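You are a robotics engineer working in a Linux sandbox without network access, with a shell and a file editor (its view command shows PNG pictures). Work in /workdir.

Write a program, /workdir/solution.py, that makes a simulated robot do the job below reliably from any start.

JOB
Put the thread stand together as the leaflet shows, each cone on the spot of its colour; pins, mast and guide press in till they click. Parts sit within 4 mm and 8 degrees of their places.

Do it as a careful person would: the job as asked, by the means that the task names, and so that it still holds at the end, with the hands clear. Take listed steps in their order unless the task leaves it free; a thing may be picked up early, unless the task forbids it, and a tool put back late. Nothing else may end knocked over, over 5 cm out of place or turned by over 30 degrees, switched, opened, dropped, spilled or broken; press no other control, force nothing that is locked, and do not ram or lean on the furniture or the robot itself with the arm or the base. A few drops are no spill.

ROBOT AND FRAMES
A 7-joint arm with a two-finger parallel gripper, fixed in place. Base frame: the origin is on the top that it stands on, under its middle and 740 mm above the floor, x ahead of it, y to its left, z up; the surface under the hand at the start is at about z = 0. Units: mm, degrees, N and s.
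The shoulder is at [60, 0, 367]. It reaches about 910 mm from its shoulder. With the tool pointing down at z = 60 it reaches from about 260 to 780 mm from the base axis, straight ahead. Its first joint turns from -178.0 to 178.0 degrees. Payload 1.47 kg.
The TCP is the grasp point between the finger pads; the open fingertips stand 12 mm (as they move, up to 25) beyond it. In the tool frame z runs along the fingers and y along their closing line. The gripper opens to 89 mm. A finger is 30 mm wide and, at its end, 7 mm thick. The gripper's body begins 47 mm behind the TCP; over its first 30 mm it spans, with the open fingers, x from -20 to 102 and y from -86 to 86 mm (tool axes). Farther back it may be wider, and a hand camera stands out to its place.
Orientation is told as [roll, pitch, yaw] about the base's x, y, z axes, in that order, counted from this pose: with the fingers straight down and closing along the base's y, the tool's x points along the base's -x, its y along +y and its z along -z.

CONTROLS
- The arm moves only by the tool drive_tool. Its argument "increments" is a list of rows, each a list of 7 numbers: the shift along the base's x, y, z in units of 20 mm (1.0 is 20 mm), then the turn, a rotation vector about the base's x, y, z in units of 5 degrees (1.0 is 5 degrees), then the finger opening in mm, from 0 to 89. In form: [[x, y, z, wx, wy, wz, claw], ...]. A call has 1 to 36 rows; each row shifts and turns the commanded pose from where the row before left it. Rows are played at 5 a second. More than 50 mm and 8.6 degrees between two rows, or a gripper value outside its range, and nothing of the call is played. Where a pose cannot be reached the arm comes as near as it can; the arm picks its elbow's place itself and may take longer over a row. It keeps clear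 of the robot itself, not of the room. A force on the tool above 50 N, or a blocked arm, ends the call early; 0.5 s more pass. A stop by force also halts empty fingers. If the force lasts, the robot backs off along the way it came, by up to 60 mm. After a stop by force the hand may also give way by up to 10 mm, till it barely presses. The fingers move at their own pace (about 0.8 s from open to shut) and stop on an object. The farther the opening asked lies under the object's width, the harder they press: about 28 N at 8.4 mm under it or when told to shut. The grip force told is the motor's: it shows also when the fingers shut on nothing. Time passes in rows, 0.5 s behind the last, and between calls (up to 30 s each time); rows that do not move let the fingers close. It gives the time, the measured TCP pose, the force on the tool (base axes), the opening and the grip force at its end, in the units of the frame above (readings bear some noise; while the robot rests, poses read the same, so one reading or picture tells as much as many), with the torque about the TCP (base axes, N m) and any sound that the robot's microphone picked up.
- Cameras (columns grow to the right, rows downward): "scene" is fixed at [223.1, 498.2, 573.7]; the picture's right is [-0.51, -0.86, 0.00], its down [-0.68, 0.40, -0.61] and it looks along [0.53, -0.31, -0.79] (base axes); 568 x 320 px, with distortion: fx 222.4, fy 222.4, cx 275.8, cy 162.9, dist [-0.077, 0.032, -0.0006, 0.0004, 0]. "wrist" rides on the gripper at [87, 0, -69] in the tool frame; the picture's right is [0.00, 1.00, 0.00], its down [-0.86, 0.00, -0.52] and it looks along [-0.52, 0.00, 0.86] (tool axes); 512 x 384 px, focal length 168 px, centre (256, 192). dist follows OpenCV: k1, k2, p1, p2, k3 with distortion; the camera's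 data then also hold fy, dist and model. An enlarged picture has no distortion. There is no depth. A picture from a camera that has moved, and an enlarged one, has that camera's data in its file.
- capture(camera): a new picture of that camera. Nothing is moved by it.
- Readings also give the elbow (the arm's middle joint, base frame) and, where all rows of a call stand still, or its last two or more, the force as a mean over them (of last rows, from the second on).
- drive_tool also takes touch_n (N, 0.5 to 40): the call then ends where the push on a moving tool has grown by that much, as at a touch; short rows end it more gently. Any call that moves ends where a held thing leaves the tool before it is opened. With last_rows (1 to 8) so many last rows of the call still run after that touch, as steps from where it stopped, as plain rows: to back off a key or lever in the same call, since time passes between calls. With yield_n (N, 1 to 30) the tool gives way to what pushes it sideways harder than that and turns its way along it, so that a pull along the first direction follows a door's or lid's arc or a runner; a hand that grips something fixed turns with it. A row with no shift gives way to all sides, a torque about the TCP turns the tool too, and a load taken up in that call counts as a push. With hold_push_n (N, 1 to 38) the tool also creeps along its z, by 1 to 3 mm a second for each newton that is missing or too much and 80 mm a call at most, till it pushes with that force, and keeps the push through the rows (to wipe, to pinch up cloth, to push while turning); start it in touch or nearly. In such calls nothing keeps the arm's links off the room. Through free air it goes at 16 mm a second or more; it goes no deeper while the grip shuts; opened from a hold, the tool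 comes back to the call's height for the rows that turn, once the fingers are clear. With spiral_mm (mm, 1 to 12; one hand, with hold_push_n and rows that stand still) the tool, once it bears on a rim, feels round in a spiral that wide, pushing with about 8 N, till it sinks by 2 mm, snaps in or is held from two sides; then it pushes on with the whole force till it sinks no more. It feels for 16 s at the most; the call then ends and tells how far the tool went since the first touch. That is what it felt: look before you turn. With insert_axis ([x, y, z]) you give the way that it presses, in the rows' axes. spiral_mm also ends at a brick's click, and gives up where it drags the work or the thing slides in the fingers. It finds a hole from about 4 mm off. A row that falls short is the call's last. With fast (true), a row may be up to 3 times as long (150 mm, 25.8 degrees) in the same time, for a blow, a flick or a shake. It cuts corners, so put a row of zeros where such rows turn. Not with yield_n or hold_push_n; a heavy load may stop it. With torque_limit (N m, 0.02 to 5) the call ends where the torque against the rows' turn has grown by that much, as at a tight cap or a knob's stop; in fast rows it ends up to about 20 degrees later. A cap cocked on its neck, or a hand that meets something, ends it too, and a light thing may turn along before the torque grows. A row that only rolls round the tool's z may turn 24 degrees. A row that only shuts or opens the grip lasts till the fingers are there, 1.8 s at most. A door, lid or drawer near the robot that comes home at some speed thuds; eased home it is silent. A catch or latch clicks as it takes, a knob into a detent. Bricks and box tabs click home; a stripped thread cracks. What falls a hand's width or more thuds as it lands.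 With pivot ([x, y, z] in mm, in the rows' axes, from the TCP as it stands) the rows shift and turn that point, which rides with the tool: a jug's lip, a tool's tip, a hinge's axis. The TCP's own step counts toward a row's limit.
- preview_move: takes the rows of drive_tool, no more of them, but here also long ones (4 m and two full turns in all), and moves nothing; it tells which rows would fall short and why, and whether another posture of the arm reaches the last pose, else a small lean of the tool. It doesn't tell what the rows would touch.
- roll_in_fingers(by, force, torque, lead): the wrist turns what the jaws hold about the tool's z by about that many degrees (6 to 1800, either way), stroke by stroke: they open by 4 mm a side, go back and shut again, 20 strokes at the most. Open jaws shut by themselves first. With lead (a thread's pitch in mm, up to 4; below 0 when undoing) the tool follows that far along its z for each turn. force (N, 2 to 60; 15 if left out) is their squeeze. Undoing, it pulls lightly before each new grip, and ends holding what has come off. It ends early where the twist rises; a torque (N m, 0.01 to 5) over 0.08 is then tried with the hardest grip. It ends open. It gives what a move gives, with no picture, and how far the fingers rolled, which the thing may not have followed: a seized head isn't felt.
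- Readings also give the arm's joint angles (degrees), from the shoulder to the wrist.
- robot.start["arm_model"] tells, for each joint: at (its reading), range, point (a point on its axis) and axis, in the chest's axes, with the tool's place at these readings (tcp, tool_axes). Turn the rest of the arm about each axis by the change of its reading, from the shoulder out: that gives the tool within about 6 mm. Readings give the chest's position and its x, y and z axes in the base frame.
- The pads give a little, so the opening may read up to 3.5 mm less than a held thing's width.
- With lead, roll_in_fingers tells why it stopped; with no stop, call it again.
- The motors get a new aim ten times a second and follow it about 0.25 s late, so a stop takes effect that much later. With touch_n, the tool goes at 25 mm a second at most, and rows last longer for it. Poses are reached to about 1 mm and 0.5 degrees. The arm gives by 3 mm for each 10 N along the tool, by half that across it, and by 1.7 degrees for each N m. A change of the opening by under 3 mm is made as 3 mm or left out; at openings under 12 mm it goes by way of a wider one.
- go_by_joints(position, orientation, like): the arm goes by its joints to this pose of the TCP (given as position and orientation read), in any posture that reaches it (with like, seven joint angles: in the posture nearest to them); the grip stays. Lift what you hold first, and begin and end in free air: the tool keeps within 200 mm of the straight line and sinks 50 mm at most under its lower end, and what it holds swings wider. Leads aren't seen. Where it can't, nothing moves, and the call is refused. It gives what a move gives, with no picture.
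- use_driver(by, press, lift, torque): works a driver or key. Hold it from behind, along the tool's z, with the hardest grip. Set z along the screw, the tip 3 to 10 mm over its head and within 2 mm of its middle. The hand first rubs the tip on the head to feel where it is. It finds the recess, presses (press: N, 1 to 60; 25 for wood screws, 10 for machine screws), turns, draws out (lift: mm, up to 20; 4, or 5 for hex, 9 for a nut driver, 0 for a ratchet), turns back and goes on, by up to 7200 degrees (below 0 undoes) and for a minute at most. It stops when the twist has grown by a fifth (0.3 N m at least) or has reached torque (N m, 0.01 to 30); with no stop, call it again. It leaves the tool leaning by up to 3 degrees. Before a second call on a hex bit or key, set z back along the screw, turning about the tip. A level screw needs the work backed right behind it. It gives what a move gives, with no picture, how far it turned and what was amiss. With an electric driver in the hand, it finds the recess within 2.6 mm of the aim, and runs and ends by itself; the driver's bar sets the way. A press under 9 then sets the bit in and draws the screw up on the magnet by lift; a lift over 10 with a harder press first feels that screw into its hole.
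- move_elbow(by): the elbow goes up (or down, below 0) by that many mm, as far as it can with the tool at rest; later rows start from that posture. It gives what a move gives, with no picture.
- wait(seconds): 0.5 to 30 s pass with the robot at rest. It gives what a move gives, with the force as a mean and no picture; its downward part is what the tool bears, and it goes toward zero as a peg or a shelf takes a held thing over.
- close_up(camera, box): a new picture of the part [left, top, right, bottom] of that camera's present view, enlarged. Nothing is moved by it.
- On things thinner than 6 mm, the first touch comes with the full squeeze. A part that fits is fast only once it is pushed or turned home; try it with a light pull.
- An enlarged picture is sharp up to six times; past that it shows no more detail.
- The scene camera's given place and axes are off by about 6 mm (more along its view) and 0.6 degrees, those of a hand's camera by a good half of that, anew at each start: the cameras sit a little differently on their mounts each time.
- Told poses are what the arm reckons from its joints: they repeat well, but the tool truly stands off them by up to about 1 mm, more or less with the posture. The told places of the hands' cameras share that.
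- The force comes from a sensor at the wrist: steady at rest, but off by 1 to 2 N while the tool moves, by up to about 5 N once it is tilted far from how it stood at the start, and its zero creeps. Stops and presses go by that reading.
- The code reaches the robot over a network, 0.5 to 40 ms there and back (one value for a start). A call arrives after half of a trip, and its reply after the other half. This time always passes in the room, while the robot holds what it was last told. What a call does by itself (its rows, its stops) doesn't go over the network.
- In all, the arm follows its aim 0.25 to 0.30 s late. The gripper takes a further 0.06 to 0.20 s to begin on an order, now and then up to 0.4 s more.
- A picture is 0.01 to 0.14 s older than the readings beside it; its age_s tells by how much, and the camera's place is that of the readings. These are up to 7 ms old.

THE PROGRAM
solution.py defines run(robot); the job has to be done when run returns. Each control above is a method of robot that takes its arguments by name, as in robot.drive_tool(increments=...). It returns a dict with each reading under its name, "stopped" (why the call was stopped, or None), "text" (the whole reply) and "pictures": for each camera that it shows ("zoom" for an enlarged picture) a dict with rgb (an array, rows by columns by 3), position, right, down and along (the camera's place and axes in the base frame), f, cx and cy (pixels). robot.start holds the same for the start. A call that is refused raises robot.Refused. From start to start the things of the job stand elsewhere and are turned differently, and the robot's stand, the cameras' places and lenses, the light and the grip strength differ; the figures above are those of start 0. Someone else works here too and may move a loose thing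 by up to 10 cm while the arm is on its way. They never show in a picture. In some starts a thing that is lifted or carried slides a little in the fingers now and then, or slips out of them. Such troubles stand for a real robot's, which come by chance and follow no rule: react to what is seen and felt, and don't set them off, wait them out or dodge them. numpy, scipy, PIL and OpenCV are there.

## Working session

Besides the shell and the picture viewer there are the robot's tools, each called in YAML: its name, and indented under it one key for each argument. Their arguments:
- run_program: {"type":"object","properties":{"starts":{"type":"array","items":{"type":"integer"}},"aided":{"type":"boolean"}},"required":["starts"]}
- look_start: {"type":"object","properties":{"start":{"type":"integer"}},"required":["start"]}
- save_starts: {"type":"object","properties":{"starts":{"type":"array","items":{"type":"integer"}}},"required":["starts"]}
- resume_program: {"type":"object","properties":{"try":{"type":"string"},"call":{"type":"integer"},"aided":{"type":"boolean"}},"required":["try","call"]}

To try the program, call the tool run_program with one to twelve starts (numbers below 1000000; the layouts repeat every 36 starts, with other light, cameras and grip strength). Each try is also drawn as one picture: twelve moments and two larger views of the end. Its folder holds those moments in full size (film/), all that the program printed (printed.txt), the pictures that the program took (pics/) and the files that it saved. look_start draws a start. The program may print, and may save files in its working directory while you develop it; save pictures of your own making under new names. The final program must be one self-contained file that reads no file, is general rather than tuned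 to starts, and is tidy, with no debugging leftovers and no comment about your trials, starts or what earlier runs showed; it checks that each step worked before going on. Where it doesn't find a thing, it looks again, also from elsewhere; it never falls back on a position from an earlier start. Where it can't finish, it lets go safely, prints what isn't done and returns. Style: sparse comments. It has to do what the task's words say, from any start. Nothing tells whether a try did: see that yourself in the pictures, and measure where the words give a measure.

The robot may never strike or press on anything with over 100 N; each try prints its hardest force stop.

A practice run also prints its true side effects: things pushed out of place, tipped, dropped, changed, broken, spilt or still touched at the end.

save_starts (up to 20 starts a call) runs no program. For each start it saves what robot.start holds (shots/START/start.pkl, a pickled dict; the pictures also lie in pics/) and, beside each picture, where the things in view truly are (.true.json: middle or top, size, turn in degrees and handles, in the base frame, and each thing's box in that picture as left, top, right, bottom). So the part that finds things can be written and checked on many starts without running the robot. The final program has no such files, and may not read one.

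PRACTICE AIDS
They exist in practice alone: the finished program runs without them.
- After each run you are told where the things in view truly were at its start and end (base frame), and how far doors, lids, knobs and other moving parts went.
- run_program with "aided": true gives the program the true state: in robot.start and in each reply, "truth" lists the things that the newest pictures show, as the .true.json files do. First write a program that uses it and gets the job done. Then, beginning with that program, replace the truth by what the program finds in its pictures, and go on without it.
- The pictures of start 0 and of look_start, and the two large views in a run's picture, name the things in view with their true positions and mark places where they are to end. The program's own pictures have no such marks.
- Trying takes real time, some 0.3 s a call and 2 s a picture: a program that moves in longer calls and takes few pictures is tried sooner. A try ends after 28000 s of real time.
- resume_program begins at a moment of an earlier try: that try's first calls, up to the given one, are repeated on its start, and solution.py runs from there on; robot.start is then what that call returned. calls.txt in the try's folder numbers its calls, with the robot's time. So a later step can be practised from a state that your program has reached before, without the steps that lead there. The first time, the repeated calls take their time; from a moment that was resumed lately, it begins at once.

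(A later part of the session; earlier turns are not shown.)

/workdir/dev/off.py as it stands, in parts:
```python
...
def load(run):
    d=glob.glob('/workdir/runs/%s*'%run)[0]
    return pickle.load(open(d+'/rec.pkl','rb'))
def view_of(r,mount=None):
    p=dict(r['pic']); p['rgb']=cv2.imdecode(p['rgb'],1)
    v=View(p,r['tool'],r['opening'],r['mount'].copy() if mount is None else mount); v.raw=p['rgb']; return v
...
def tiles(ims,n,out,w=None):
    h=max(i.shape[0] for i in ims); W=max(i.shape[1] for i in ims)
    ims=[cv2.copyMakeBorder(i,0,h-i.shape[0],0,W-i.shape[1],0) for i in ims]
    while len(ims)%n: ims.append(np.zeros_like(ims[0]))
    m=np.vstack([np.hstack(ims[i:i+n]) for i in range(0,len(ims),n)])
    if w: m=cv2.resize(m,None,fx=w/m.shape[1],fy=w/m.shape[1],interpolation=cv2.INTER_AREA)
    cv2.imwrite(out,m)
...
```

```bash
cd /workdir; cat dev/src/2_arm.py dev/src/3_plan.py
```

```text
# ---------------------------------------------------------------- arm

class Arm:
    """The arm's joints, for postures with the elbow up."""

    def __init__(self, start):
        model, chest = start["arm_model"], np.array(start["chest position"], float)
        self.at = np.array(model["at"], float)
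        self.range = np.array(model["range"], float)
        self.points = np.array(model["point"], float) + chest
        self.axes = np.array(model["axis"], float)
        self.axes /= np.linalg.norm(self.axes, axis=1)[:, None]
        self.tool = shift(*(np.array(model["tcp"]) + chest))
        self.tool[:3, :3] = Rotation.from_matrix(np.transpose(model["tool_axes"])).as_matrix()
        self.hub = self.points[0] * (1, 1, 0)

    def chain(self, joints):
        R, t = np.tile(np.eye(3), (len(joints), 1, 1)), np.zeros((len(joints), 3))
        points, axes = [], []
        for point, axis, angle in zip(self.points, self.axes, np.radians(joints - self.at).T):
            points.append(R @ point + t)
            axes.append(R @ axis)
            K = np.cross(np.eye(3), axis)
            R = R @ (np.eye(3) + np.sin(angle)[:, None, None] * K + (1 - np.cos(angle))[:, None, None] * (K @ K))
            t = points[-1] - R @ point
        return np.stack(points, 1), np.stack(axes, 1), R @ self.tool[:3, :3], R @ self.tool[:3, 3] + t

    def solve(self, poses):
        """Joint angles for the poses, and how many degrees they keep from trouble."""
        joints = np.tile([0.0, 0, 0, 115, 0, 65, 0], (len(poses), 1))
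        joints[:, 0] = bearing(poses[:, :3, 3] - 150 * poses[:, :3, 2] - self.hub)
        joints[:, 6] = wrap(joints[:, 0] - bearing(poses[:, :3, 1]) - 90)
        free = [0, 1, 3, 4, 5, 6]
        for damping in np.geomspace(2000, 5, 22):
            points, axes, R, tcp = self.chain(joints)
            error = np.c_[poses[:, :3, 3] - tcp, 150 * np.cross(R, poses[:, :3, :3], axis=1).sum(2)]
            J = np.concatenate([np.cross(axes, tcp[:, None] - points), 300 * axes], 2)[:, free]
            step = np.linalg.solve(J @ J.swapaxes(1, 2) + damping * np.eye(6), J @ error[..., None])[..., 0]
            joints[:, free] += np.degrees(step * np.minimum(1, 0.35 / (abs(step).max(1) + 1e-9))[:, None])
        joints[:, 6] = wrap(joints[:, 6])
        spare = np.minimum(joints - self.range[:, 0], self.range[:, 1] - joints).min(1)
        spare = np.minimum.reduce([spare, joints[:, 3] - 3, joints[:, 5] - 5, 120 - abs(joints[:, 4])])
        return joints, np.where(np.linalg.norm(error, axis=1) < 1.0, spare, -99.0)

    def links(self, poses, joints):
        """Middles of balls of 50 mm radius that fill the wrist and the forearm."""
        points = self.chain(joints)[0]
        elbow, wrist = points[:, 3], points[:, 4]
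        flange = poses[:, :3, 3] - 245 * poses[:, :3, 2]
        return np.stack([flange, (flange + wrist) / 2] +
                        [wrist + s * (elbow - wrist) for s in (0, 0.15, 0.3, 0.45, 0.6)], 1)

    def polar(self, pose):
        """Bearing, radius, height, yaw against the bearing, lean and roll of a tool pose."""
        p = pose[:3, 3] - self.hub
        yaw, lean, roll = Rotation.from_matrix((pose @ DOWN)[:3, :3]).as_euler("ZYX", degrees=True)
        return np.array([bearing(p), np.hypot(p[0], p[1]), p[2], wrap(yaw - bearing(p)), -lean, roll])

    def pose(self, polar):
        around, radius, height, yaw, lean, roll = polar
        return shift(*self.hub) @ turn("z", around) @ shift(radius, 0, height) @ aimed(yaw, lean, roll)

    def sweep(self, a, b):
        """Tool poses from one set of polar values to another."""
        change = abs(b - a)
        length = np.linalg.norm([np.radians(change[0]) * max(a[1], b[1]), change[1], change[2]])
        n = int(max(1, length / 12, (abs(b[0] + b[3] - a[0] - a[3]) + change[4] + change[5]) / 3.5)) + 1
        return np.array([self.pose(a + (b - a) * s) for s in np.linspace(0, 1, n + 1)])


class Hand:
    """Sends moves to the robot and keeps its newest readings."""

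    def __init__(self, robot):
        self.robot, self.reply = robot, robot.start
        self.opening = 89.0
        self.held = self.hold = self.first_hold = None
        self.clicked = False

    @property
    def pose(self):
        T = shift(*self.reply["position"])
        T[:3, :3] = Rotation.from_euler("xyz", self.reply["orientation"], degrees=True).as_matrix()
        return T @ turn("y", 180)

    @property
    def force(self):
        return np.array(self.reply["ft_force"], float)

    @property
    def width(self):
        return float(self.reply["width"])

    def take(self, reply):
        self.reply = reply
        heard = [row for row in reply["text"].splitlines() if row.startswith("heard")]
        self.clicked |= any("snap" in row or "click" in row for row in heard)
        if self.held is not None:
            self.held.pose = self.pose @ self.hold
            if self.width < 2 or "left the tool" in (reply["stopped"] or ""):
                part, self.held = self.held, None
                raise Lost(part)
        return reply

    def rows(self, path, mm, degrees):
        rows, last = [], self.pose
        for i, pose in enumerate(path):
            if i + 1 < len(path):
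                move, spin = step_between(last, path[i + 1])
                if np.linalg.norm(move) <= mm and np.linalg.norm(spin) <= degrees:
                    continue
            move, spin = step_between(last, pose)
            n = int(max(np.linalg.norm(move) / (mm + 5), np.linalg.norm(spin) / (degrees + 0.4))) + 1
            rows += [[*(move / 20 / n), *(spin / 5 / n), self.opening]] * n
            last = pose
        return rows

    def drive(self, rows, **options):
        """Plays the rows; False if a touch or a force ended them."""
        for i in range(0, len(rows), 36):
            reply = self.take(self.robot.drive_tool(increments=rows[i:i + 36], **options))
            if reply["stopped"]:
                return False
        return True

    def follow(self, path):
        if not self.drive(self.rows(path, 36, 8)) or apart(self.pose, path[-1]) > 8:
            raise Setback("the arm did not get through")

    def feel(self, goal, touch=4.0, mm=4.0):
        """Goes straight to the goal; False if it touched something first."""
        return self.drive(self.rows(line(self.pose, goal, mm / 2, 1), mm, 3), touch_n=touch)

    def step(self, move, spin=(0, 0, 0), **options):
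        n = int(max(np.linalg.norm(move) / 15, np.linalg.norm(spin) / 5)) + 1
        return self.drive([[*np.divide(move, 20 * n), *np.divide(spin, 5 * n), self.opening]] * n, **options)

    def settle(self, goal, point=(0, 0, 0)):
        """Takes out what is left between the goal and the pose, as it shows at a point of the tool."""
        for _ in range(3):
            move, spin = step_between(self.pose, goal)
            miss = apply(goal, point) - apply(self.pose, point)
            if np.linalg.norm(spin) > 0.6:
                self.step(move, spin)
            elif np.linalg.norm(miss[:2]) > 0.45 or abs(miss[2]) > 1:
                self.step(miss)

    def grip(self, opening):
        if abs(opening - self.opening) > 0.5:
            self.opening = float(opening)
            self.drive([[0.0] * 6 + [self.opening]] * 2)

    def rest(self):
        self.take(self.robot.wait(seconds=0.5))

    def possible(self, path):
        for size in (1, 1.5, 2.5, 4):
            rows = self.rows(path, 60 * size, 15 * size)
            if len(rows) <= 36:
                break
        try:
            return "would fall short" not in self.robot.preview_move(increments=rows)["text"]
        except self.robot.Refused:
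            return True

    def change_posture(self, pose, joints):
        angles = Rotation.from_matrix((pose @ turn("y", 180))[:3, :3]).as_euler("xyz", degrees=True)
        try:
            self.take(self.robot.go_by_joints(position=pose[:3, 3].tolist(), orientation=angles.tolist(),
                                              like=joints.tolist()))
        except self.robot.Refused:
            return False
        return not self.reply["stopped"]


# ---------------------------------------------------------------- planning

ROUND = ("pin", "holder", "red", "blue")
# Per part: height on its axis that is gripped, how far beyond the TCP that lies, opening to come with.
GRIP = {"pin": (66, 6, 30), "mast": (174, 6, 36), "holder": (23, 17, 60),
        "red": (68, 14, 72), "blue": (68, 14, 72), "guide": (12, 16, 52)}
LOOSE = {"pin": 24, "mast": 30, "holder": 46, "red": 58, "blue": 58, "guide": 42}
WIDTH = {"pin": (7, 16), "mast": (9, 22), "holder": (22, 40), "red": (33, 56), "blue": (33, 56), "guide": (19, 29)}
# How far a part is lowered onto its seat.
STROKE = {"pin": PEG, "mast": PEG, "holder": 83.0, "red": 78.0, "blue": 78.0, "guide": 16.5}
STANDOFF = 65.0


class Planner:
    def __init__(self, arm, things):
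        self.arm, self.things = arm, things

    def others(self, *skipped):
        return [t for t in self.things if t.pose is not None and t not in skipped]

    def room(self, poses, opening, things, joints=None):
        room = clearance(apply(poses, hand_skin(int(opening))), things)
        if joints is not None:
            room = np.minimum(room, clearance(self.arm.links(poses, joints), things, 50.0) + 5)
        return room

    def price(self, poses, opening, things, *offsets):
        """How ill each tool pose suits, with the poses on its way in; inf where it won't do."""
        cost = np.zeros(len(poses))
        for stage in (poses, *offsets):
            good = np.flatnonzero(np.isfinite(cost))
            if not len(good):
                break
            joints, spare = self.arm.solve(stage[good])
            cost[good[spare < 3]] = np.inf
            good, joints, spare = good[spare >= 3], joints[spare >= 3], spare[spare >= 3]
            room = self.room(stage[good], opening, things, joints)
            low = apply(stage[good], hand_skin(int(opening)))[..., 2].min(1)
            strain = 0.5 * np.maximum(0, 12.5 - room) + 0.02 * np.maximum(0, 40 - room) + \
                0.15 * np.maximum(0, 18 - spare) + abs(joints[:, 6]) / 400
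            cost[good] = np.where((room > 3) & (low > 0.8), np.maximum(cost[good], strain), np.inf)
        return cost

    def passable(self, path, opening, things, margin, load=None):
        joints, spare = self.arm.solve(path)
        if spare.min() < 1 or abs(np.diff(joints, axis=0)).max() > 35:
            return False
        if load is not None and clearance(load, things).min() < margin:
            return False
        return self.room(path, opening, things, joints).min() >= margin

    def route(self, start, goal, opening, part=None, hold=None):
        """Legs from start to goal: up, across as low as is safe, and down; None if there is no way."""
        things = self.others(part)
        carried = None if part is None else apply(hold, part_skin(part.kind))

        def passable(path, margin, sag=0.0):
            load = None if part is None else apply(path, carried) - (0, 0, sag)
            return self.passable(path, opening, things, margin, load)

        a, b = self.arm.polar(start), self.arm.polar(goal)
        ends = self.room(np.array([start, goal]), opening, things)
        if part is not None:
            ends = np.minimum(ends, clearance(apply(np.array([start, goal]), carried), things))
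        if apart(start, goal) < 70 and passable(self.arm.sweep(a, b), min(10, ends.min() - 2)):
            return [self.arm.sweep(a, b)]
        for height in np.arange(max(a[2], b[2]), 520, 30):
            tops, legs = [], []
            for end, margin in zip((a, b), np.minimum(ends - 1.5, 4)):
                for inward in (0, 25, 60, 110, 170):
                    top = end.copy()
                    top[1:3] = end[1] + np.sign(450 - end[1]) * inward, height
                    if passable(self.arm.sweep(end, top), margin):
                        tops.append(top)
                        legs.append(self.arm.sweep(end, top))
                        break
            if len(tops) < 2:
                continue
            via = (tops[0] + tops[1]) / 2
            for radius in (via[1], np.clip(via[1], 340, 520), 420):
                via[1] = radius
                across = np.concatenate([self.arm.sweep(tops[0], via), self.arm.sweep(via, tops[1])])
                if passable(across, 18, sag=20):
                    return [leg for leg in (legs[0], across, legs[1][::-1])
                            if leg is across or apart(leg[0], leg[-1]) > 1]
        return None

    def grasps(self, part):
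        """Tool poses in the part's frame, each with its lean against the part's axis, its spin and a cost."""
        height, reach, _ = GRIP[part.kind]
        leans = (0, -10, 10, -20, 20, -30, 30, -40, 40)
        spins = np.arange(0, 360, 10 if part.kind in ROUND else 90 if part.kind == "mast" else 180)
        rolls = (0, -7, 7, -13, 13) if part.kind == "guide" else (0,)
        for lean in leans:
            for spin in spins:
                lift = max(0, 16 * abs(np.sin(np.radians(lean))) - 2) if part.kind in ("guide", "holder") else 0
                hold = shift(z=height + lift) @ aimed(spin, lean) @ shift(z=-reach)
                for roll in rolls:
                    come = hold @ shift(z=reach - abs(roll) / 4) @ turn("x", roll) @ shift(z=-reach)
                    yield hold, come, (abs(lean) + 2 * abs(roll)) * (0.15 if part.kind in ("holder", "red", "blue") else 0.3)

    def placings(self, part, hold, seat, stroke):
        """Tool poses that put the part, held like this, on its seat, and their costs."""
        spins = np.arange(0, 360, 7.5 if part.kind in ROUND else 180)
        poses = np.array([seat @ turn("z", spin) @ hold for spin in spins])
        stages = [shift(z=up) @ poses for up in (stroke / 2, stroke + 20)] + [poses @ shift(z=-30)]
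        return poses, self.price(poses, LOOSE[part.kind], self.others(part, *self.under(seat, part)), *stages)

    def under(self, seat, part):
        """The parts on the seat's own axis, which the fingers pass on both sides."""
        return [t for t in self.others(part) if t.seat is not None and part.kind != "holder"
                and np.linalg.norm(t.pose[:2, 3] - seat[:2, 3]) < 10]

    def transfers(self, part, seat, stroke):
        """Pairs of tool poses, to take the part and to put it on the seat, best first."""
        holds, comes, costs = map(np.array, zip(*self.grasps(part)))
        picks = part.pose @ comes
        costs = costs + self.price(picks, GRIP[part.kind][2], self.others(part), picks @ shift(z=-STANDOFF / 2),
                                   picks @ shift(z=-STANDOFF), shift(z=25) @ picks)
        options, known = [], {}
        for i in np.argsort(costs)[:np.isfinite(costs).sum()]:
            if len(options) >= 12 and costs[i] > sorted(o[0] for o in options)[11]:
                break
            key = tuple((holds[i][2] if part.kind in ROUND else holds[i][:3].ravel()).round(1))
            if key not in known:
                known[key] = self.placings(part, holds[i], seat, stroke)
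            puts, prices = known[key]
            for j in np.argsort(prices)[:min(3, np.isfinite(prices).sum())]:
                travel = abs(self.arm.polar(picks[i])[3] - self.arm.polar(puts[j])[3])
                options.append((costs[i] + prices[j] + travel / 400, picks[i], puts[j], inverse(holds[i])))
        return sorted(options, key=lambda option: option[0])
```

```bash
cd /workdir; cat dev/src/4_eye.py
```

```text
# ---------------------------------------------------------------- pictures

CAMERA = shift(87, 0, -69) @ turn("y", -31.15) @ turn("z", 90)
LENS = 1.005
FULL_CONTRAST = {"red": 0.3, "blue": 0.4, "dark": 0.35, "hole": 0.3, "pale": 0.35, "metal": 0.3, "mirror": 0.2}


def tone_of(rgb, tone):
    """How much the colours look like the tone, on a logarithmic scale."""
    r, g, b = np.moveaxis(np.log(np.maximum(rgb, 0) + 8), -1, 0)
    if tone == "red":
        return r - g
    if tone == "blue":
        return b - r
    if tone == "dark":
        return 0.5 * np.minimum(b - r, 0.1) - (r + g + b) / 3
    if tone == "hole":
        return -(r + g + b) / 3
    least = np.minimum(np.minimum(r, g), b)
    return least - 0.7 * (np.maximum(np.maximum(r, g), b) - least)


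def lookup(image, pixels):
    flat = (pixels.reshape(-1, pixels.shape[-2], 2) - 0.5).astype(np.float32)
    values = cv2.remap(image, flat, None, cv2.INTER_LINEAR, borderMode=cv2.BORDER_REPLICATE)
    return values.reshape(pixels.shape[:-1] + image.shape[2:])


def blocks(piece, pose, eye, rays, margin, reach=1.0):
    """Which of the rays from the eye meet the piece, grown by the margin, within their reach."""
    planes = piece.planes @ inverse(pose)
    slope = rays @ planes[:, :3].T
    slope[abs(slope) < 1e-9] = 1e-9
    at = -(planes[:, :3] @ eye + planes[:, 3] - margin) / slope
    enter = np.where(slope < 0, at, 0).max(1)
    return enter < np.where(slope > 0, at, np.inf).min(1).clip(max=reach)


class View:
    """A picture of the wrist camera, and the hand as it was in it."""

    def __init__(self, picture, tool, opening, mount):
        self.told = shift(*picture["position"])
        axes = np.c_[picture["right"], picture["down"], picture["along"]]
        self.told[:3, :3] = Rotation.from_matrix(axes).as_matrix()
        self.f, self.centre = LENS * picture["f"], np.array([picture["cx"], picture["cy"]], float)
        self.rgb = cv2.GaussianBlur(np.asarray(picture["rgb"], np.float32), (0, 0), 0.7)
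        self.size = np.array(self.rgb.shape[1::-1])
        self.tool, self.opening, self.mount = tool, int(opening), mount
        self.tones = {}

    @property
    def camera(self):
        return self.told @ self.mount

    def tone(self, tone):
        if tone not in self.tones:
            self.tones[tone] = tone_of(self.rgb, tone)
        return self.tones[tone]

    def project(self, points, camera=None):
        p = apply(inverse(self.camera if camera is None else camera), points)
        return self.centre + self.f * p[..., :2] / np.maximum(p[..., 2:], 1.0)

    def scale(self, point):
        """Pixels per millimetre at the point."""
        return self.f / max(apply(inverse(self.camera), point)[2], 20.0)

    def within(self, pixels, border=3):
        return ((pixels > border) & (pixels < self.size - border)).all(-1)

    def hand_mask(self):
        if "hand" not in self.tones:
            mask = np.zeros(self.rgb.shape[:2], np.uint8)
            pieces = hand_shape(self.opening)
            for piece in pieces[:1] + pieces[6:]:
                corners = apply(self.tool, piece.corners)
                corners = corners[apply(inverse(self.camera), corners)[:, 2] > 10]
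                cv2.fillConvexPoly(mask, cv2.convexHull(self.project(corners).round().astype(np.int32)), 1)
            grow = self.f * (0.05 if np.allclose(self.mount, np.eye(4)) else 0.017)
            self.tones["hand"] = (cv2.distanceTransform(1 - mask, cv2.DIST_L2, 3) < grow).astype(np.float32)
        return self.tones["hand"]

    def outline(self, thing, pose, others=()):
        """Visible points on the outlines of the thing's pieces: tone, points, outward normals, half width."""
        eye, found = self.camera[:3, 3], []
        for piece in thing.pieces:
            if piece.tone is None:
                continue
            pixels = self.project(apply(pose, piece.corners))
            hull = cv2.convexHull(pixels.astype(np.float32), returnPoints=False)[:, 0]
            sides = pixels[np.roll(hull, -1)] - pixels[hull]
            lengths = np.linalg.norm(sides, axis=1) + 1e-9
            ends = np.cumsum(lengths)
            n = int(np.clip(ends[-1] / 3, 12, 90))
            along = (np.arange(n) + 0.5) * ends[-1] / n
            k = np.searchsorted(ends, along)
            share = (1 - (ends[k] - along) / lengths[k])[:, None]
            points = piece.corners[hull[k]] * (1 - share) + piece.corners[np.roll(hull, -1)[k]] * share
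            normals = sides[k, ::-1] * (1, -1) / lengths[k, None]
            world = apply(pose, points)
            at = self.project(world)
            keep = self.within(at) & (lookup(self.hand_mask(), at) < 0.5)
            if not keep.any():
                continue
            beside = np.c_[(at + 1.5 * normals - self.centre) / self.f, np.ones(n)] @ self.camera[:3, :3].T
            for other in thing.pieces:
                if other is not piece and other.solid:
                    keep &= ~blocks(other, pose, eye, world - eye, -0.25)
                    if other.tone in (piece.tone, None) and piece.solid:
                        keep &= ~blocks(other, pose, eye, beside, 0.0, np.inf)
            for other in others:
                for block in other.pieces:
                    if block.solid:
                        keep &= ~blocks(block, other.pose, eye, world - eye, 1.5 if other.kind in HEIGHT else -2.0)
            if keep.any():
                half = cv2.contourArea(pixels[hull].astype(np.float32)) / ends[-1]
                found.append((piece.tone, points[keep], normals[keep], half))
        return found

    def contrast(self, tone, inside, outside):
        if tone in ("mirror", "metal"):
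            a, b = np.log(lookup(self.rgb, inside) + 8), np.log(lookup(self.rgb, outside) + 8)
            change = np.linalg.norm(a - b, axis=-1) / 1.7 - 0.03
        else:
            change = lookup(self.tone(tone), inside) - lookup(self.tone(tone), outside)
        return np.clip(change / FULL_CONTRAST[tone], 0, 1)

    def edges(self, tone, pixels, normals, reach):
        """How far along each normal the nearest fitting edge lies, and how clear it is."""
        steps = np.arange(-np.ceil(reach), np.ceil(reach) + 0.1, 0.5)
        at = pixels[:, None] + steps[:, None] * normals[:, None]
        n = normals[:, None]
        slope = np.linalg.norm(lookup(self.rgb, at + 0.7 * n) - lookup(self.rgb, at - 0.7 * n), axis=-1)
        clear = self.contrast(tone, at - 1.8 * n, at + 1.8 * n)
        peak = (slope[:, 1:-1] >= slope[:, :-2]) & (slope[:, 1:-1] >= slope[:, 2:])
        merit = (np.sqrt(slope) * clear * np.exp(-(steps / reach) ** 2))[:, 1:-1] * peak
        rows, k = np.arange(len(pixels)), merit.argmax(1) + 1
        a, b, c = slope[rows, k - 1], slope[rows, k], slope[rows, k + 1]
        return steps[k] + 0.25 * np.clip((c - a) / np.maximum(2 * b - a - c, 1e-6), -1, 1), clear[rows, k] * peak[rows, k - 1]


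def pose_slopes(pose_of, values):
    """The pose at the values, and at a small step in each of them."""
    return np.array([pose_of(values)] + [pose_of(values + step) for step in 0.01 * np.eye(len(values))])


def match(thing, views, spread, frame=None, others=(), rough=True):
    """Fits the thing's outlines to the views. Returns its pose and the share of the outline that was seen.

    spread tells how far it may be off: three shifts and three turns in the frame.
    """
    frame = shift(*thing.middle) if frame is None else frame
    free = np.flatnonzero(spread)
    start = inverse(frame) @ thing.pose

    def pose_of(values):
        change = np.zeros(6)
        change[free] = values * np.asarray(spread)[free]
        return frame @ nudge(change) @ start

    values = np.zeros(len(free))
    random = np.random.default_rng(0)
    for width, count in ((1.0, 1500), (0.3, 600), (0.1, 300)) if rough else ():
        tries = np.vstack([np.zeros(len(free)), random.normal(size=(count, len(free))) * width])
        poses = pose_slopes(pose_of, values)
        scores, total = np.zeros(len(tries)), 1e-9
        for view in views:
            probe = max(1.5, 0.3 * width * max(spread[:3]) * view.scale(thing.middle))
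            for tone, points, normals, half in view.outline(thing, poses[0], others):
                points, normals = points[::2], normals[::2]
                at = view.project(apply(poses, points))
                moved = at[0] + np.tensordot(tries, (at[1:] - at[0]) * 100, 1)
                weight = 0.3 if tone == "mirror" else 1.0
                scores += weight * view.contrast(tone, moved - min(probe, half) * normals, moved + probe * normals).sum(1)
                total += weight * len(points)
        values = values + tries[np.argmax(scores / total - 0.01 * ((values + tries) ** 2).sum(1))]
    seen = count = 0
    for reach in (1.6, 1.0, 0.6, 0.6):
        poses = pose_slopes(pose_of, values)
        terms = [term for view in views for term in edge_terms(view, thing, poses, [view.camera] * len(poses), reach, others)]
        if not terms:
            return thing.pose, 0.0
        slopes, misses, weights, firm = map(np.concatenate, zip(*terms))
        change, misses = robust_step(slopes, misses, weights, values)
        values = values + change
        seen, count = (weights * (abs(misses) < 1.5))[firm].sum(), firm.sum()
    return pose_of(values), seen / max(count, 20)


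def edge_terms(view, thing, poses, cameras, reach, others=()):
    """For each outline: slopes and misses (in units of the expected error), weights, and whether it counts."""
    scale = view.scale(apply(poses[0], (0, 0, HEIGHT.get(thing.kind, 0) / 2)))
    error = 0.45 + 0.12 * scale
    for tone, points, normals, _ in view.outline(thing, poses[0], others):
        at = np.array([view.project(apply(pose, points), camera) for pose, camera in zip(poses, cameras)])
        misses, clear = view.edges(tone, at[0], normals, 1.5 + reach * (1 + scale))
        slopes = ((at[1:] - at[0]) * normals).sum(-1).T * 100
        weights = np.clip(2 * clear - 0.3, 0, 1) * (0.4 if tone == "mirror" else 1.0)
        yield slopes / error, misses / error, weights, np.full(len(points), tone != "mirror")


def robust_step(slopes, misses, weights, values):
    """Least squares that shrugs off stray edges and keeps the values near zero."""
    change = np.zeros(len(values))
    for soft in (6, 4, 2.5, 1.5, 1.2, 1.2):
        w = 0.1 * weights / (1 + ((misses - slopes @ change) / soft) ** 2) ** 2
        change = np.linalg.solve(slopes.T @ (slopes * w[:, None]) + np.eye(len(values)), slopes.T @ (w * misses) - values)
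    return change, misses - slopes @ change


def calibrate(base, views, mount):
    """Finds how the camera sits on the hand, from views of the base from several sides."""
    spread = np.array([3, 3, 5, 0.4, 0.4, 0.4, 10, 10, 0.15, 0, 0, 5])
    start, values = base.pose, np.zeros(12)

    def base_of(v):
        return start @ nudge(v[6:] * spread[6:])

    def mount_of(v):
        return nudge(v[:6] * spread[:6])

    for reach in (8, 5, 3, 1.5, 1.0, 0.6):
        mount[:] = mount_of(values)
        poses, mounts = pose_slopes(base_of, values), pose_slopes(mount_of, values)
        terms = [term for view in views for term in edge_terms(view, base, poses, view.told @ mounts, reach)]
        slopes, misses, weights, _ = map(np.concatenate, zip(*terms))
        change, misses = robust_step(slopes / max(1, reach / 2), misses / max(1, reach / 2), weights, values)
        values = values + change
    mount[:], base.pose = mount_of(values), base_of(values)
    return (weights * (abs(misses) < 1.5)).mean()
```

```bash
cd /workdir; cat dev/src/6_job.py; cat dev/aided.py dev/debug.py dev/off.py dev/build.sh
```

```text
# ---------------------------------------------------------------- the job

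NAMES = {"pin": "spool pin", "mast": "mast", "holder": "cone holder", "red": "red cone",
         "blue": "blue cone", "guide": "thread guide", "base": "base"}
SEAT_Z = {"pin": BASE_TOP - PEG, "mast": BASE_TOP - PEG, "holder": BASE_TOP, "red": 25.8, "blue": 25.8, "guide": 195.2}
CLICKING = ("pin", "mast", "guide")
SURVEY = np.arange(-112.0, 113, 28)
SURVEY_BOXES = ((110, 0, 322, 159), (110, 90, 322, 249), (300, 0, 512, 159), (300, 90, 512, 249))


class Job:
    def __init__(self, robot):
        self.robot = robot
        self.arm, self.hand = Arm(robot.start), Hand(robot)
        self.mount = np.eye(4)
        self.things = [Thing("stand", np.eye(4))] + [
            Thing(kind) for kind in ("leaflet", "wall", "board", "base", "pin", "pin", "mast",
                                     "holder", "holder", "red", "blue", "guide")]
        self.base = self.all("base")[0]
        self.planner = Planner(self.arm, self.things)

    def all(self, kind):
        return [t for t in self.things if t.kind == kind]

    # -------- moving

    def travel(self, goal):
        hand = self.hand
        opening = hand.opening if hand.held is None else hand.width
        legs = self.planner.route(hand.pose, goal, opening, hand.held, hand.hold)
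        if legs is None:
            raise Setback("no free way")
        if not hand.possible(np.concatenate(legs)):
            raise Setback("the arm cannot go that way")
        for leg in legs:
            if hand.held is None and leg is legs[-1]:
                self.tidy_posture()
            hand.follow(leg)

    def tidy_posture(self):
        """Brings the elbow back up when it has wandered, if there is room for that."""
        hand = self.hand
        joints, spare = self.arm.solve(hand.pose[None])
        now = np.array(hand.reply["joint angles"])
        elbow = self.arm.chain(np.array([now, joints[0]]))[0][:, 3]
        astray = np.linalg.norm(elbow[0] - elbow[1]) > 50 or abs(now[2]) > 45
        if astray and spare[0] > 3 and self.planner.room(hand.pose[None], hand.opening, self.planner.others())[0] > 45:
            hand.change_posture(hand.pose, joints[0])

    def push(self, depth, limit):
        """Pushes down by small steps and gives way sideways, till the depth, the force or a click. Then eases off."""
        hand = self.hand
        hand.rest()
        zero, top, anchor = hand.force, hand.pose[2, 3], hand.pose[:2, 3]
        force, given, stride = np.zeros(3), np.zeros(2), 0.8
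        for _ in range(int(depth + 1.2 * limit) + 12):
            here, across = hand.pose[:2, 3], np.hypot(*force[:2])
            side, down = 0.7 * (anchor - here), np.clip((limit - force[2]) / 4, 0.6, 1.4)
            if force[2] > 1.2 and across > max(0.7, 0.12 * force[2]):
                stride = 0.5 * stride if given @ force[:2] < 0 else min(1.3 * stride, 0.9)
                side = given = force[:2] / across * np.clip(0.13 * across, stride, 1.5)
                anchor, down = here, 0.4
            if not hand.step([*np.clip(side, -1.5, 1.5), -down]):
                return limit
            force = hand.force - zero
            if hand.clicked or force[2] >= limit or top - hand.pose[2, 3] > depth:
                break
        reached, here = force[2], hand.pose[:2, 3]
        for _ in range(8):
            if force[2] < 2.5:
                break
            hand.step([*(0.1 * force[:2] + 0.7 * (here - hand.pose[:2, 3])), min(4.0, 0.33 * force[2])])
            force = hand.force - zero
        return reached

    # -------- looking

    def picture(self, box):
        reply = self.robot.close_up(camera="wrist", box=[int(v) for v in box])
        return View(reply["pictures"]["zoom"], self.hand.pose, self.hand.width, self.mount)

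    def look(self, points, margin):
        """An enlarged picture that holds the points with a margin (mm) around them."""
        self.hand.rest()
        camera = self.robot.start["pictures"]["wrist"]
        size = np.array(camera["rgb"].shape[1::-1])
        p = apply(inverse(self.hand.pose @ CAMERA @ self.mount), np.atleast_2d(points))
        depth = np.maximum(p[:, 2:], 20)
        at = (camera["cx"], camera["cy"]) + camera["f"] * p[:, :2] / depth
        low = np.clip((at - camera["f"] * margin / depth).min(0), 0, size)
        high = np.clip((at + camera["f"] * margin / depth).max(0), 0, size)
        span = np.clip(4 * np.ceil(((high - low) * (1, 4 / 3)).max() / 4), 88, size[0]) * np.array([1, 0.75])
        corner = np.clip((low + high - span) // 2, 0, size - span)
        return self.picture([*corner, *(corner + span)])

    def look_at(self, thing, margin):
        corners = np.vstack([piece.corners for piece in thing.pieces])
        return self.look(apply(thing.pose, corners), margin)

    def sweep_views(self, bearings):
        views = []
        for around in bearings:
            self.travel(self.arm.pose([around, 340, 380, 90, 15, 0]))
            self.hand.rest()
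            views += [self.picture(box) for box in SURVEY_BOXES]
        return views

    def viewpoints(self, point, distance, count, leans=(0, -15, 15, -30)):
        """Free tool poses that look at the point from different sides."""
        angles = np.array([(yaw, lean) for yaw in range(0, 360, 15) for lean in leans])
        poses = np.array([shift(*point) @ aimed(*a) @ shift(z=-distance) for a in angles])
        things = self.planner.others()
        costs = self.planner.price(poses, self.hand.opening, things) + abs(angles[:, 1]) / 30
        costs += 0.2 * np.maximum(0, 35 - self.planner.room(poses, self.hand.opening, things))
        chosen = []
        while len(chosen) < count and np.isfinite(costs.min()):
            best = costs.argmin()
            chosen.append(poses[best])
            costs += 10 * np.maximum(0, 1 - abs(wrap(angles[:, 0] - angles[best, 0])) / (330 / max(count, 3)))
        return sorted(chosen, key=lambda pose: -self.arm.polar(pose)[3])

    def begin(self):
        hand, arm = self.hand, self.arm
        here = arm.polar(hand.pose)
        hand.follow(line(hand.pose, shift(z=max(0, 400 - here[2])) @ hand.pose))
        here = arm.polar(hand.pose)
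        inward = here.copy()
        inward[1] = np.clip(here[1], 330, 380)
        hand.follow(arm.sweep(here, inward))
        goal = arm.pose([here[0], 340, 410, 90, 0, 0])
        if not hand.change_posture(goal, arm.solve(goal[None])[0][0]):
            raise Setback("the arm cannot take up its working posture")
        views = self.sweep_views(SURVEY)
        self.find_all(views)
        self.calibrate(views)

    def calibrate(self, views):
        views = [view for view in views if view.within(view.project(self.base.middle), -20)]
        for pose in self.viewpoints(self.base.middle, 130, 3):
            self.travel(pose)
            views.append(self.look_at(self.base, 15))
        self.fit_mount(views)

    def fit_mount(self, views):
        if calibrate(self.base, views, self.mount) < 0.5:
            raise Lost(self.base)

    def sight(self, thing, spread, frame=None, margin=12):
        """Looks at the thing from here and brings its pose up to date; False if it is not seen there."""
        view = self.look_at(thing, margin)
        pose, seen = match(thing, [view], spread, frame, self.planner.others(thing))
        if seen > 0.4:
            thing.pose = pose
        return seen > 0.4

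    def sight_base(self):
        if not self.sight(self.base, (4, 4, 0, 0, 0, 2)):
            raise Lost(self.base)
        for thing in self.things:
            if thing.seat is not None:
                thing.pose = self.base.pose @ thing.seat

    def sight_held(self):
        """Measures how the part has slid or swung in the fingers."""
        hand, part = self.hand, self.hand.held
        view = self.look_at(part, 12)
        contact = hand.pose @ shift(z=GRIP[part.kind][1]) @ turn("y", self.arm.polar(hand.pose)[4])
        taken = Thing(part.kind, hand.pose @ hand.first_hold)
        spread = (0.6, 0.35, 7, 0.25, 1.3, 0 if part.kind in ROUND else 0.4)
        pose, seen = match(taken, [view], spread, contact, self.planner.others(part))
        if seen > 0.4:
            part.pose, hand.hold = pose, inverse(hand.pose) @ pose

    # -------- handling

    def holding_pose(self, seat):
        """The tool pose near the present one that brings the held part to the seat."""
        hand = self.hand
        spin = bearing((inverse(seat) @ hand.pose @ hand.hold)[:3, 0])
        if hand.held.kind not in ROUND:
            spin = 180 * round(spin / 180)
        return seat @ turn("z", spin) @ inverse(hand.hold)

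    def plan(self, part, seat, stroke):
        hand, planner = self.hand, self.planner
        for _, pick, put, hold in planner.transfers(part, seat, stroke)[:20]:
            way = planner.route(hand.pose, pick @ shift(z=-STANDOFF), GRIP[part.kind][2])
            back = way and planner.route(shift(z=30) @ pick, shift(z=stroke + 40) @ put, LOOSE[part.kind], part, hold)
            if back and hand.possible(np.concatenate([*way, line(way[-1][-1], pick), *back, line(back[-1][-1], put)])):
                return inverse(part.pose) @ pick, put, hold
        raise Setback("no way to take it")

    def take(self, part, seat, stroke):
        """Takes the part up, and returns the tool pose that is planned for putting it on the seat."""
        hand = self.hand
        hand.grip(GRIP[part.kind][2])
        for _ in range(4):
            come, put, hold = self.plan(part, seat, stroke)
            planned = part.pose
            self.travel(part.pose @ come @ shift(z=-STANDOFF))
            self.sight_loose(part, 6)
            if apart(planned, part.pose) < 7 and np.linalg.norm(step_between(planned, part.pose)[1]) < 6:
                break
        for back in (STANDOFF / 2, 0):
            goal = part.pose @ come @ shift(z=-back)
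            if not hand.feel(goal, 5, 5):
                hand.step(-20 * goal[:3, 2])
                raise Lost(part)
            if back:
                self.sight_loose(part, 2)
        hand.settle(part.pose @ come)
        hand.grip(0)
        low, high = WIDTH[part.kind]
        if not low < hand.width < high:
            hand.grip(GRIP[part.kind][2])
            hand.feel(hand.pose @ shift(z=-STANDOFF), 8, 5)
            raise Lost(part)
        hand.held, hand.hold, hand.first_hold, part.seat = part, hold, hold, None
        hand.feel(shift(z=30) @ hand.pose, 20, 5)
        return put

    def sight_loose(self, part, error):
        turning = 0 if part.kind in ROUND else error
        if not self.sight(part, (error, error, 0, 0, 0, turning), margin=2.5 * error + 5):
            raise Lost(part)

    def put(self, put, offset):
        """Carries the held part over its seat and lowers it there."""
        hand, part = self.hand, self.hand.held
        stroke = STROKE[part.kind]
        self.travel(shift(z=stroke + 40) @ put)
        for gap in (8, 5):
            self.sight_base()
            self.sight_held()
            goal = self.holding_pose(self.base.pose @ offset)
            if not hand.feel(shift(z=stroke + gap) @ goal):
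                raise Setback("something is in the way")
        for across in ((0, 0), (2, 0), (-2, 0), (0, 2), (0, -2), (4, 0), (-4, 0)):
            aim = turn("z", bearing(goal[:3, 0]))[:3, :2] @ across
            hand.settle(shift(*aim[:2], stroke + 4) @ goal, hand.hold[:3, 3])
            if self.lower(part, offset[2, 3]):
                return
            hand.feel(shift(z=stroke + 4) @ goal, 10)
            self.sight_held()
            goal = self.holding_pose(self.base.pose @ offset)
        raise Setback("it does not go on")

    def lower(self, part, height):
        """Feels the part into the mouth of its seat and on to the end; False if it sticks on the way."""
        hand, stroke = self.hand, STROKE[part.kind]

        def left():
            return part.pose[2, 3] - height

        hand.clicked = False
        self.push(left() - stroke + 7, 9)
        if stroke - left() < 3.5:
            return False
        for _ in range(5):
            if left() < 15 or hand.feel(shift(z=5 - left()) @ hand.pose, 3, 3):
                break
            self.push(8, 12)
        if not hand.clicked:
            self.push(left() + 5, 22 if part.kind in CLICKING else 8)
        return hand.clicked or left() < (6.5 if part.kind in CLICKING else 3)

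    def release(self):
        hand, part = self.hand, self.hand.held
        hand.held = None
        hand.grip(max(LOOSE[part.kind], hand.width + 12))
        hand.feel(hand.pose @ shift(z=-STANDOFF), 6, 5)

    def press(self, part):
        """Presses on the part's top with the shut fingertips till it clicks."""
        hand = self.hand
        top = apply(part.pose, (0, 0, HEIGHT[part.kind]))
        angles = np.array([(yaw, lean) for yaw in range(0, 360, 10) for lean in (0, -6, 6, -12)])
        poses = np.array([shift(*top) @ aimed(*a) @ shift(z=-fingertip(0)) for a in angles])
        costs = self.planner.price(poses, 0, self.planner.others(part), shift(z=40) @ poses) + abs(angles[:, 1]) / 2
        costs += [np.linalg.norm(step_between(hand.pose, pose)[1]) / 150 for pose in poses]
        goal = inverse(part.pose) @ poses[costs.argmin()]
        self.travel(shift(z=40) @ part.pose @ goal)
        self.sight_base()
        hand.grip(0)
        hand.feel(shift(z=8) @ part.pose @ goal)
        hand.settle(shift(z=8) @ part.pose @ goal, (0, 0, 25))
        hand.clicked = False
        self.push(12, 48)
        clicked = hand.clicked
        hand.feel(shift(z=40) @ part.pose @ goal, 10)
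        return clicked

    def install(self, part, x):
        offset = shift(x, 0, SEAT_Z[part.kind])
        put = self.take(part, self.base.pose @ offset, STROKE[part.kind])
        self.put(put, offset)
        clicked = self.hand.clicked
        part.seat = offset
        part.pose = self.base.pose @ offset
        self.release()
        if part.kind in CLICKING and not clicked and not self.press(part):
            print("no click")
        self.sight_base()

    def run(self):
        self.begin()
        mast = self.all("mast")[0]
        pins = sorted(self.all("pin"), key=lambda pin: -apart(pin.pose, mast.pose))
        steps = [*zip(pins, SPOT_X.values()), (mast, 0), *zip(self.all("holder"), SPOT_X.values()),
                 *[(self.all(colour)[0], x) for colour, x in SPOT_X.items()], (self.all("guide")[0], 0)]
        for part, x in steps:
            for _ in range(3):
                try:
                    self.install(part, x)
                    break
                except Setback as trouble:
                    self.recover(part, trouble)
        self.hand.follow(line(self.hand.pose, shift(z=60) @ self.hand.pose))


def run(robot):
    Job(robot).run()
def _pose(t):
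    k = _KIND[t['name']]; c = t['centre']; T = shift(c[0], c[1], t['foot_top_z'][0]) @ turn('z', t['yaw'])
    return T @ shift(0, -96.5, 0) if k == 'leaflet' else T
def _find_all(self, views):
    seen = {}
    for L in [self.robot.start['truth']] + [r['truth'] for r in _REC]:
        for t in L: seen[(t['name'], tuple(t['centre']))] = t
    for kind in set(_KIND.values()):
        for th, t in zip(self.all(kind), [t for t in seen.values() if _KIND.get(t['name']) == kind][::-1]): th.pose = _pose(t)
    self.all('wall')[0].pose = self.all('leaflet')[0].pose
    log('missing', [t.kind for t in self.things if t.pose is None])
    self.base.pose = self.base.pose @ turn('z', 0 if match(self.base, views, (3, 3, 0, 0, 0, 2))[1] > .6 else 180)
Job.find_all = _find_all
def _recover(self, part, trouble):
    log('RECOVER', part.kind, type(trouble).__name__, [getattr(x, 'kind', x) for x in trouble.args])
    print('trouble', part.kind, type(trouble).__name__, [getattr(x, 'kind', x) for x in trouble.args])
    if self.hand.held: raise RuntimeError('held')
    self.hand.grip(60)
    b = self.arm.polar(self.hand.pose)[0]
    self.sweep_views(np.clip(b + np.array([-28, 0, 28]), -112, 112))
    seen = {}
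    for r in _REC[-12:]:
        for t in r['truth']: seen[(t['name'], tuple(t['centre']))] = t
    for th in self.things:
        c = [t for t in seen.values() if _KIND.get(t['name']) == th.kind and not any(o is not th and o.kind == th.kind and o.pose is not None and np.linalg.norm(o.middle - t['centre']) < 9 for o in self.things)]
        if c and th.seat is None and th.kind in HEIGHT:
            t = min(c, key=lambda t: np.linalg.norm(th.middle - t['centre']))
            if th is part: print('  now', t['centre'], t['tilt'])
            if t['tilt'] > 12: raise RuntimeError('lying')
            th.pose = _pose(t)
Job.recover = _recover


# ======== development aids (not part of the final program)
import pickle as _pk, traceback as _tb
_F = open('log.txt', 'w')
_REC = []
_KIND = {'thread stand base': 'base', 'cone holder': 'holder', 'red thread cone': 'red', 'blue thread cone': 'blue', 'spool pin': 'pin', 'stand mast': 'mast', 'thread guide': 'guide', 'leaflet': 'leaflet', 'parts board': 'board'}
def log(*a): print(*a, file=_F, flush=True)
def _r(v, n=1): return np.round(np.asarray(v, float), n).tolist()
class _Spy:
    def __init__(s, robot): s._r = robot; s.start = robot.start; s.Refused = robot.Refused; s.truth = robot.start.get('truth', []); s.n = 0; s.last = None
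    def __getattr__(s, name):
        def call(**k):
            s.n += 1
            r = getattr(s._r, name)(**k)
            if 'truth' in r: s.truth = r['truth']
            if name == 'close_up': s.last = r['pictures']['zoom']
            x = [l for l in r['text'].split('\n') if l.startswith(('heard', 'out of', 'would fall', 'stopped'))]
            if 'position' in r and name != 'wait':
                log('   #%d' % s.n, name[:5], len(k.get('increments', [])), r['position'], 'F', r['ft_force'], 'w', r['width'], r['grasp_force'], ' '.join(l[:70] for l in x))
            elif x: log('   #%d' % s.n, name[:5], ' '.join(l[:170] for l in x))
            return r
        return call
def _true(job, thing):
    c = [t for t in job.robot.truth if _KIND.get(t['name']) == thing.kind]
    return min(c, key=lambda t: np.linalg.norm(np.array(t['centre']) - thing.middle)) if c and thing.pose is not None else None
_pic0 = Job.picture
def _picture(self, box):
    v = _pic0(self, box)
    p = dict(self.robot.last); p['rgb'] = cv2.imencode('.png', p['rgb'])[1]
    v.index = len(_REC)
    _REC.append(dict(n=self.robot.n, pic=p, tool=v.tool, opening=v.opening, mount=self.mount.copy(), truth=self.robot.truth, things=[(t.kind, None if t.pose is None else t.pose.copy()) for t in self.things], calls=[]))
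    return v
Job.picture = _picture
_match0 = match
def match(thing, views, spread, frame=None, others=(), rough=True):
    pose, seen = _match0(thing, views, spread, frame, others, rough)
    if len(views) <= 3 and hasattr(views[-1], 'index') and views[-1].index == len(_REC) - 1 and _JOB:
        _REC[-1]['calls'].append(dict(kind=thing.kind, start=thing.pose.copy(), spread=spread, frame=frame, pose=pose, seen=seen, others=[(t.kind, t.pose.copy()) for t in others]))
        got = Thing(thing.kind, pose); t = _true(_JOB[0], got); mv, sp = step_between(thing.pose, pose)
        log(' fit', 'v%d' % views[-1].index, thing.kind, 'seen %.2f' % seen, 'at', _r(got.middle), 'moved', _r(mv), _r(sp), *(('err', _r(got.middle - t['centre']), 'tilt', t['tilt'], 'dyaw', _r((bearing(pose[:3, 0]) - t['yaw'] + 90) % 180 - 90) if thing.kind not in ROUND else '') if t else ()))
    return pose, seen
_JOB = []
def _trace(name):
    f = getattr(Job, name)
    def g(self, *a, **k):
        log('>', name, *[x.kind if isinstance(x, Thing) else x for x in a if not isinstance(x, (np.ndarray, list))], 'call', self.robot.n)
        try: r = f(self, *a, **k)
        except Setback as e:
            log('! ', name, type(e).__name__, *[x.kind if isinstance(x, Thing) else x for x in e.args]); raise
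        if name in ('push', 'lower', 'press'): log('<', name, r)
        return r
    setattr(Job, name, g)
for _n in ('install', 'take', 'put', 'push', 'lower', 'press', 'release', 'calibrate', 'search', 'recover', 'stage', 'check'):
    if hasattr(Job, _n): _trace(_n)
def run(robot):
    job = Job(_Spy(robot)); _JOB.append(job)
    try: job.run()
    except Exception: log(_tb.format_exc()); print(_tb.format_exc()[-600:])
    log('mount', _r(job.mount[:3, 3], 2), _r(Rotation.from_matrix(job.mount[:3, :3]).as_rotvec(degrees=True), 2))
    _pk.dump(_REC, open('rec.pkl', 'wb'))
import os,sys,glob,pickle,numpy as np,cv2
for f in sorted(glob.glob('/workdir/dev/src/*.py')): exec(compile(open(f).read(),f,'exec'))
KIND = {'thread stand base': 'base', 'cone holder': 'holder', 'red thread cone': 'red', 'blue thread cone': 'blue', 'spool pin': 'pin', 'stand mast': 'mast', 'thread guide': 'guide', 'leaflet': 'leaflet', 'parts board': 'board'}
def load(run):
    d=glob.glob('/workdir/runs/%s*'%run)[0]
    return pickle.load(open(d+'/rec.pkl','rb'))
def view_of(r,mount=None):
    p=dict(r['pic']); p['rgb']=cv2.imdecode(p['rgb'],1)
    v=View(p,r['tool'],r['opening'],r['mount'].copy() if mount is None else mount); v.raw=p['rgb']; return v
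def draw(v,things,others=(),s=2):
    im=cv2.resize(v.raw[...,::-1].copy(),None,fx=s,fy=s,interpolation=cv2.INTER_CUBIC)
    for t in things:
        for tone,p,n,h in v.outline(t,t.pose,[o for o in others if o is not t]):
            for a in v.project(apply(t.pose,p))*s: cv2.circle(im,(int((a[0]-.5)*16),int((a[1]-.5)*16)),20,(0,255,0),-1,cv2.LINE_AA,4)
    return im
def tiles(ims,n,out,w=None):
    h=max(i.shape[0] for i in ims); W=max(i.shape[1] for i in ims)
    ims=[cv2.copyMakeBorder(i,0,h-i.shape[0],0,W-i.shape[1],0) for i in ims]
    while len(ims)%n: ims.append(np.zeros_like(ims[0]))
    m=np.vstack([np.hstack(ims[i:i+n]) for i in range(0,len(ims),n)])
    if w: m=cv2.resize(m,None,fx=w/m.shape[1],fy=w/m.shape[1],interpolation=cv2.INTER_AREA)
    cv2.imwrite(out,m)
def R(v,n=1): return np.round(np.asarray(v,float),n).tolist()
#!/bin/bash
cd /workdir; cat dev/src/*.py > solution.py
[ -n "$1" ] && cat dev/debug.py >> solution.py
[ -n "$1" ] && [ "$1" != debug ] && cat dev/$1.py >> solution.py
python3 -c "import ast;ast.parse(open('solution.py').read())"; wc -l solution.py
```

```bash
cd /workdir; export OMP_NUM_THREADS=1 OPENBLAS_NUM_THREADS=1; ls runs; cat > dev/t6.py <<'E'
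exec(open('/workdir/dev/off.py').read())
rec=load(sys.argv[1]); ids=[int(a) for a in sys.argv[2:]]
tiles([view_of(rec[i]).raw[...,::-1] for i in ids],4,'/workdir/dev/a.png',1600)
print(view_of(rec[0]).raw.shape, view_of(rec[0]).f)
E
python3 dev/t6.py 011_start13 8 9 10 11 12 13 14 15 16 17 18 19 20 21 22 23; python3 - <<'E'
import json
t=json.load(open('/workdir/shots/0/pics/000_scene.true.json'))
print(type(t)); print(t if isinstance(t,dict) and len(str(t))<800 else str(t)[:900])
E
```

```text
002_start1
004_start0
005_start3
006_start33
007_start33
008_start3
009_start3
010_start0
010_start1
010_start2
010_start4
010_start5
010_start6
011_start10
011_start11
011_start12
011_start13
011_start33
011_start7
011_start8
011_start9
(384, 512, 3) 406.82399999999996
<class 'dict'>
{'time_s': 0.0, 'things': [{'name': 'thread stand base', 'centre': [328.0, -54.0, 11.0], 'size': [232.0, 104.0, 21.0], 'yaw': -101.0, 'tilt': 0, 'foot_top_z': [0.0, 21.0], 'box': [380, 156, 451, 199]}, {'name': 'cone holder', 'centre': [450.0, 123.0, 23.0], 'size': [58.0, 58.0, 45.0], 'yaw': -101.0, 'tilt': 0, 'foot_top_z': [0.0, 45.0], 'box': [335, 163, 355, 182]}, {'name': 'red thread cone', 'centre': [698.0, -48.0, 50.0], 'size': [55.0, 55.0, 100.0], 'yaw': -16.0, 'tilt': 0, 'foot_top_z': [0.0, 100.0], 'box': [328, 88, 346, 115]}, {'name': 'cone holder', 'centre': [316.0, 186.0, 23.0], 'size': [58.0, 58.0, 45.0], 'yaw': 98.0, 'tilt': 0, 'foot_top_z': [0.0, 45.0], 'box': [349, 208, 372, 230]}, {'name': 'blue thread cone', 'centre': [566.0, -44.0, 50.0], 'size': [55.0, 55.0, 100.0], 'yaw': -152.0, 'tilt': 0, 'foot_top_z': [0.0, 100.0], 'box': [351, 108, 372, 137]}, {'name': 'spool pin',
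```

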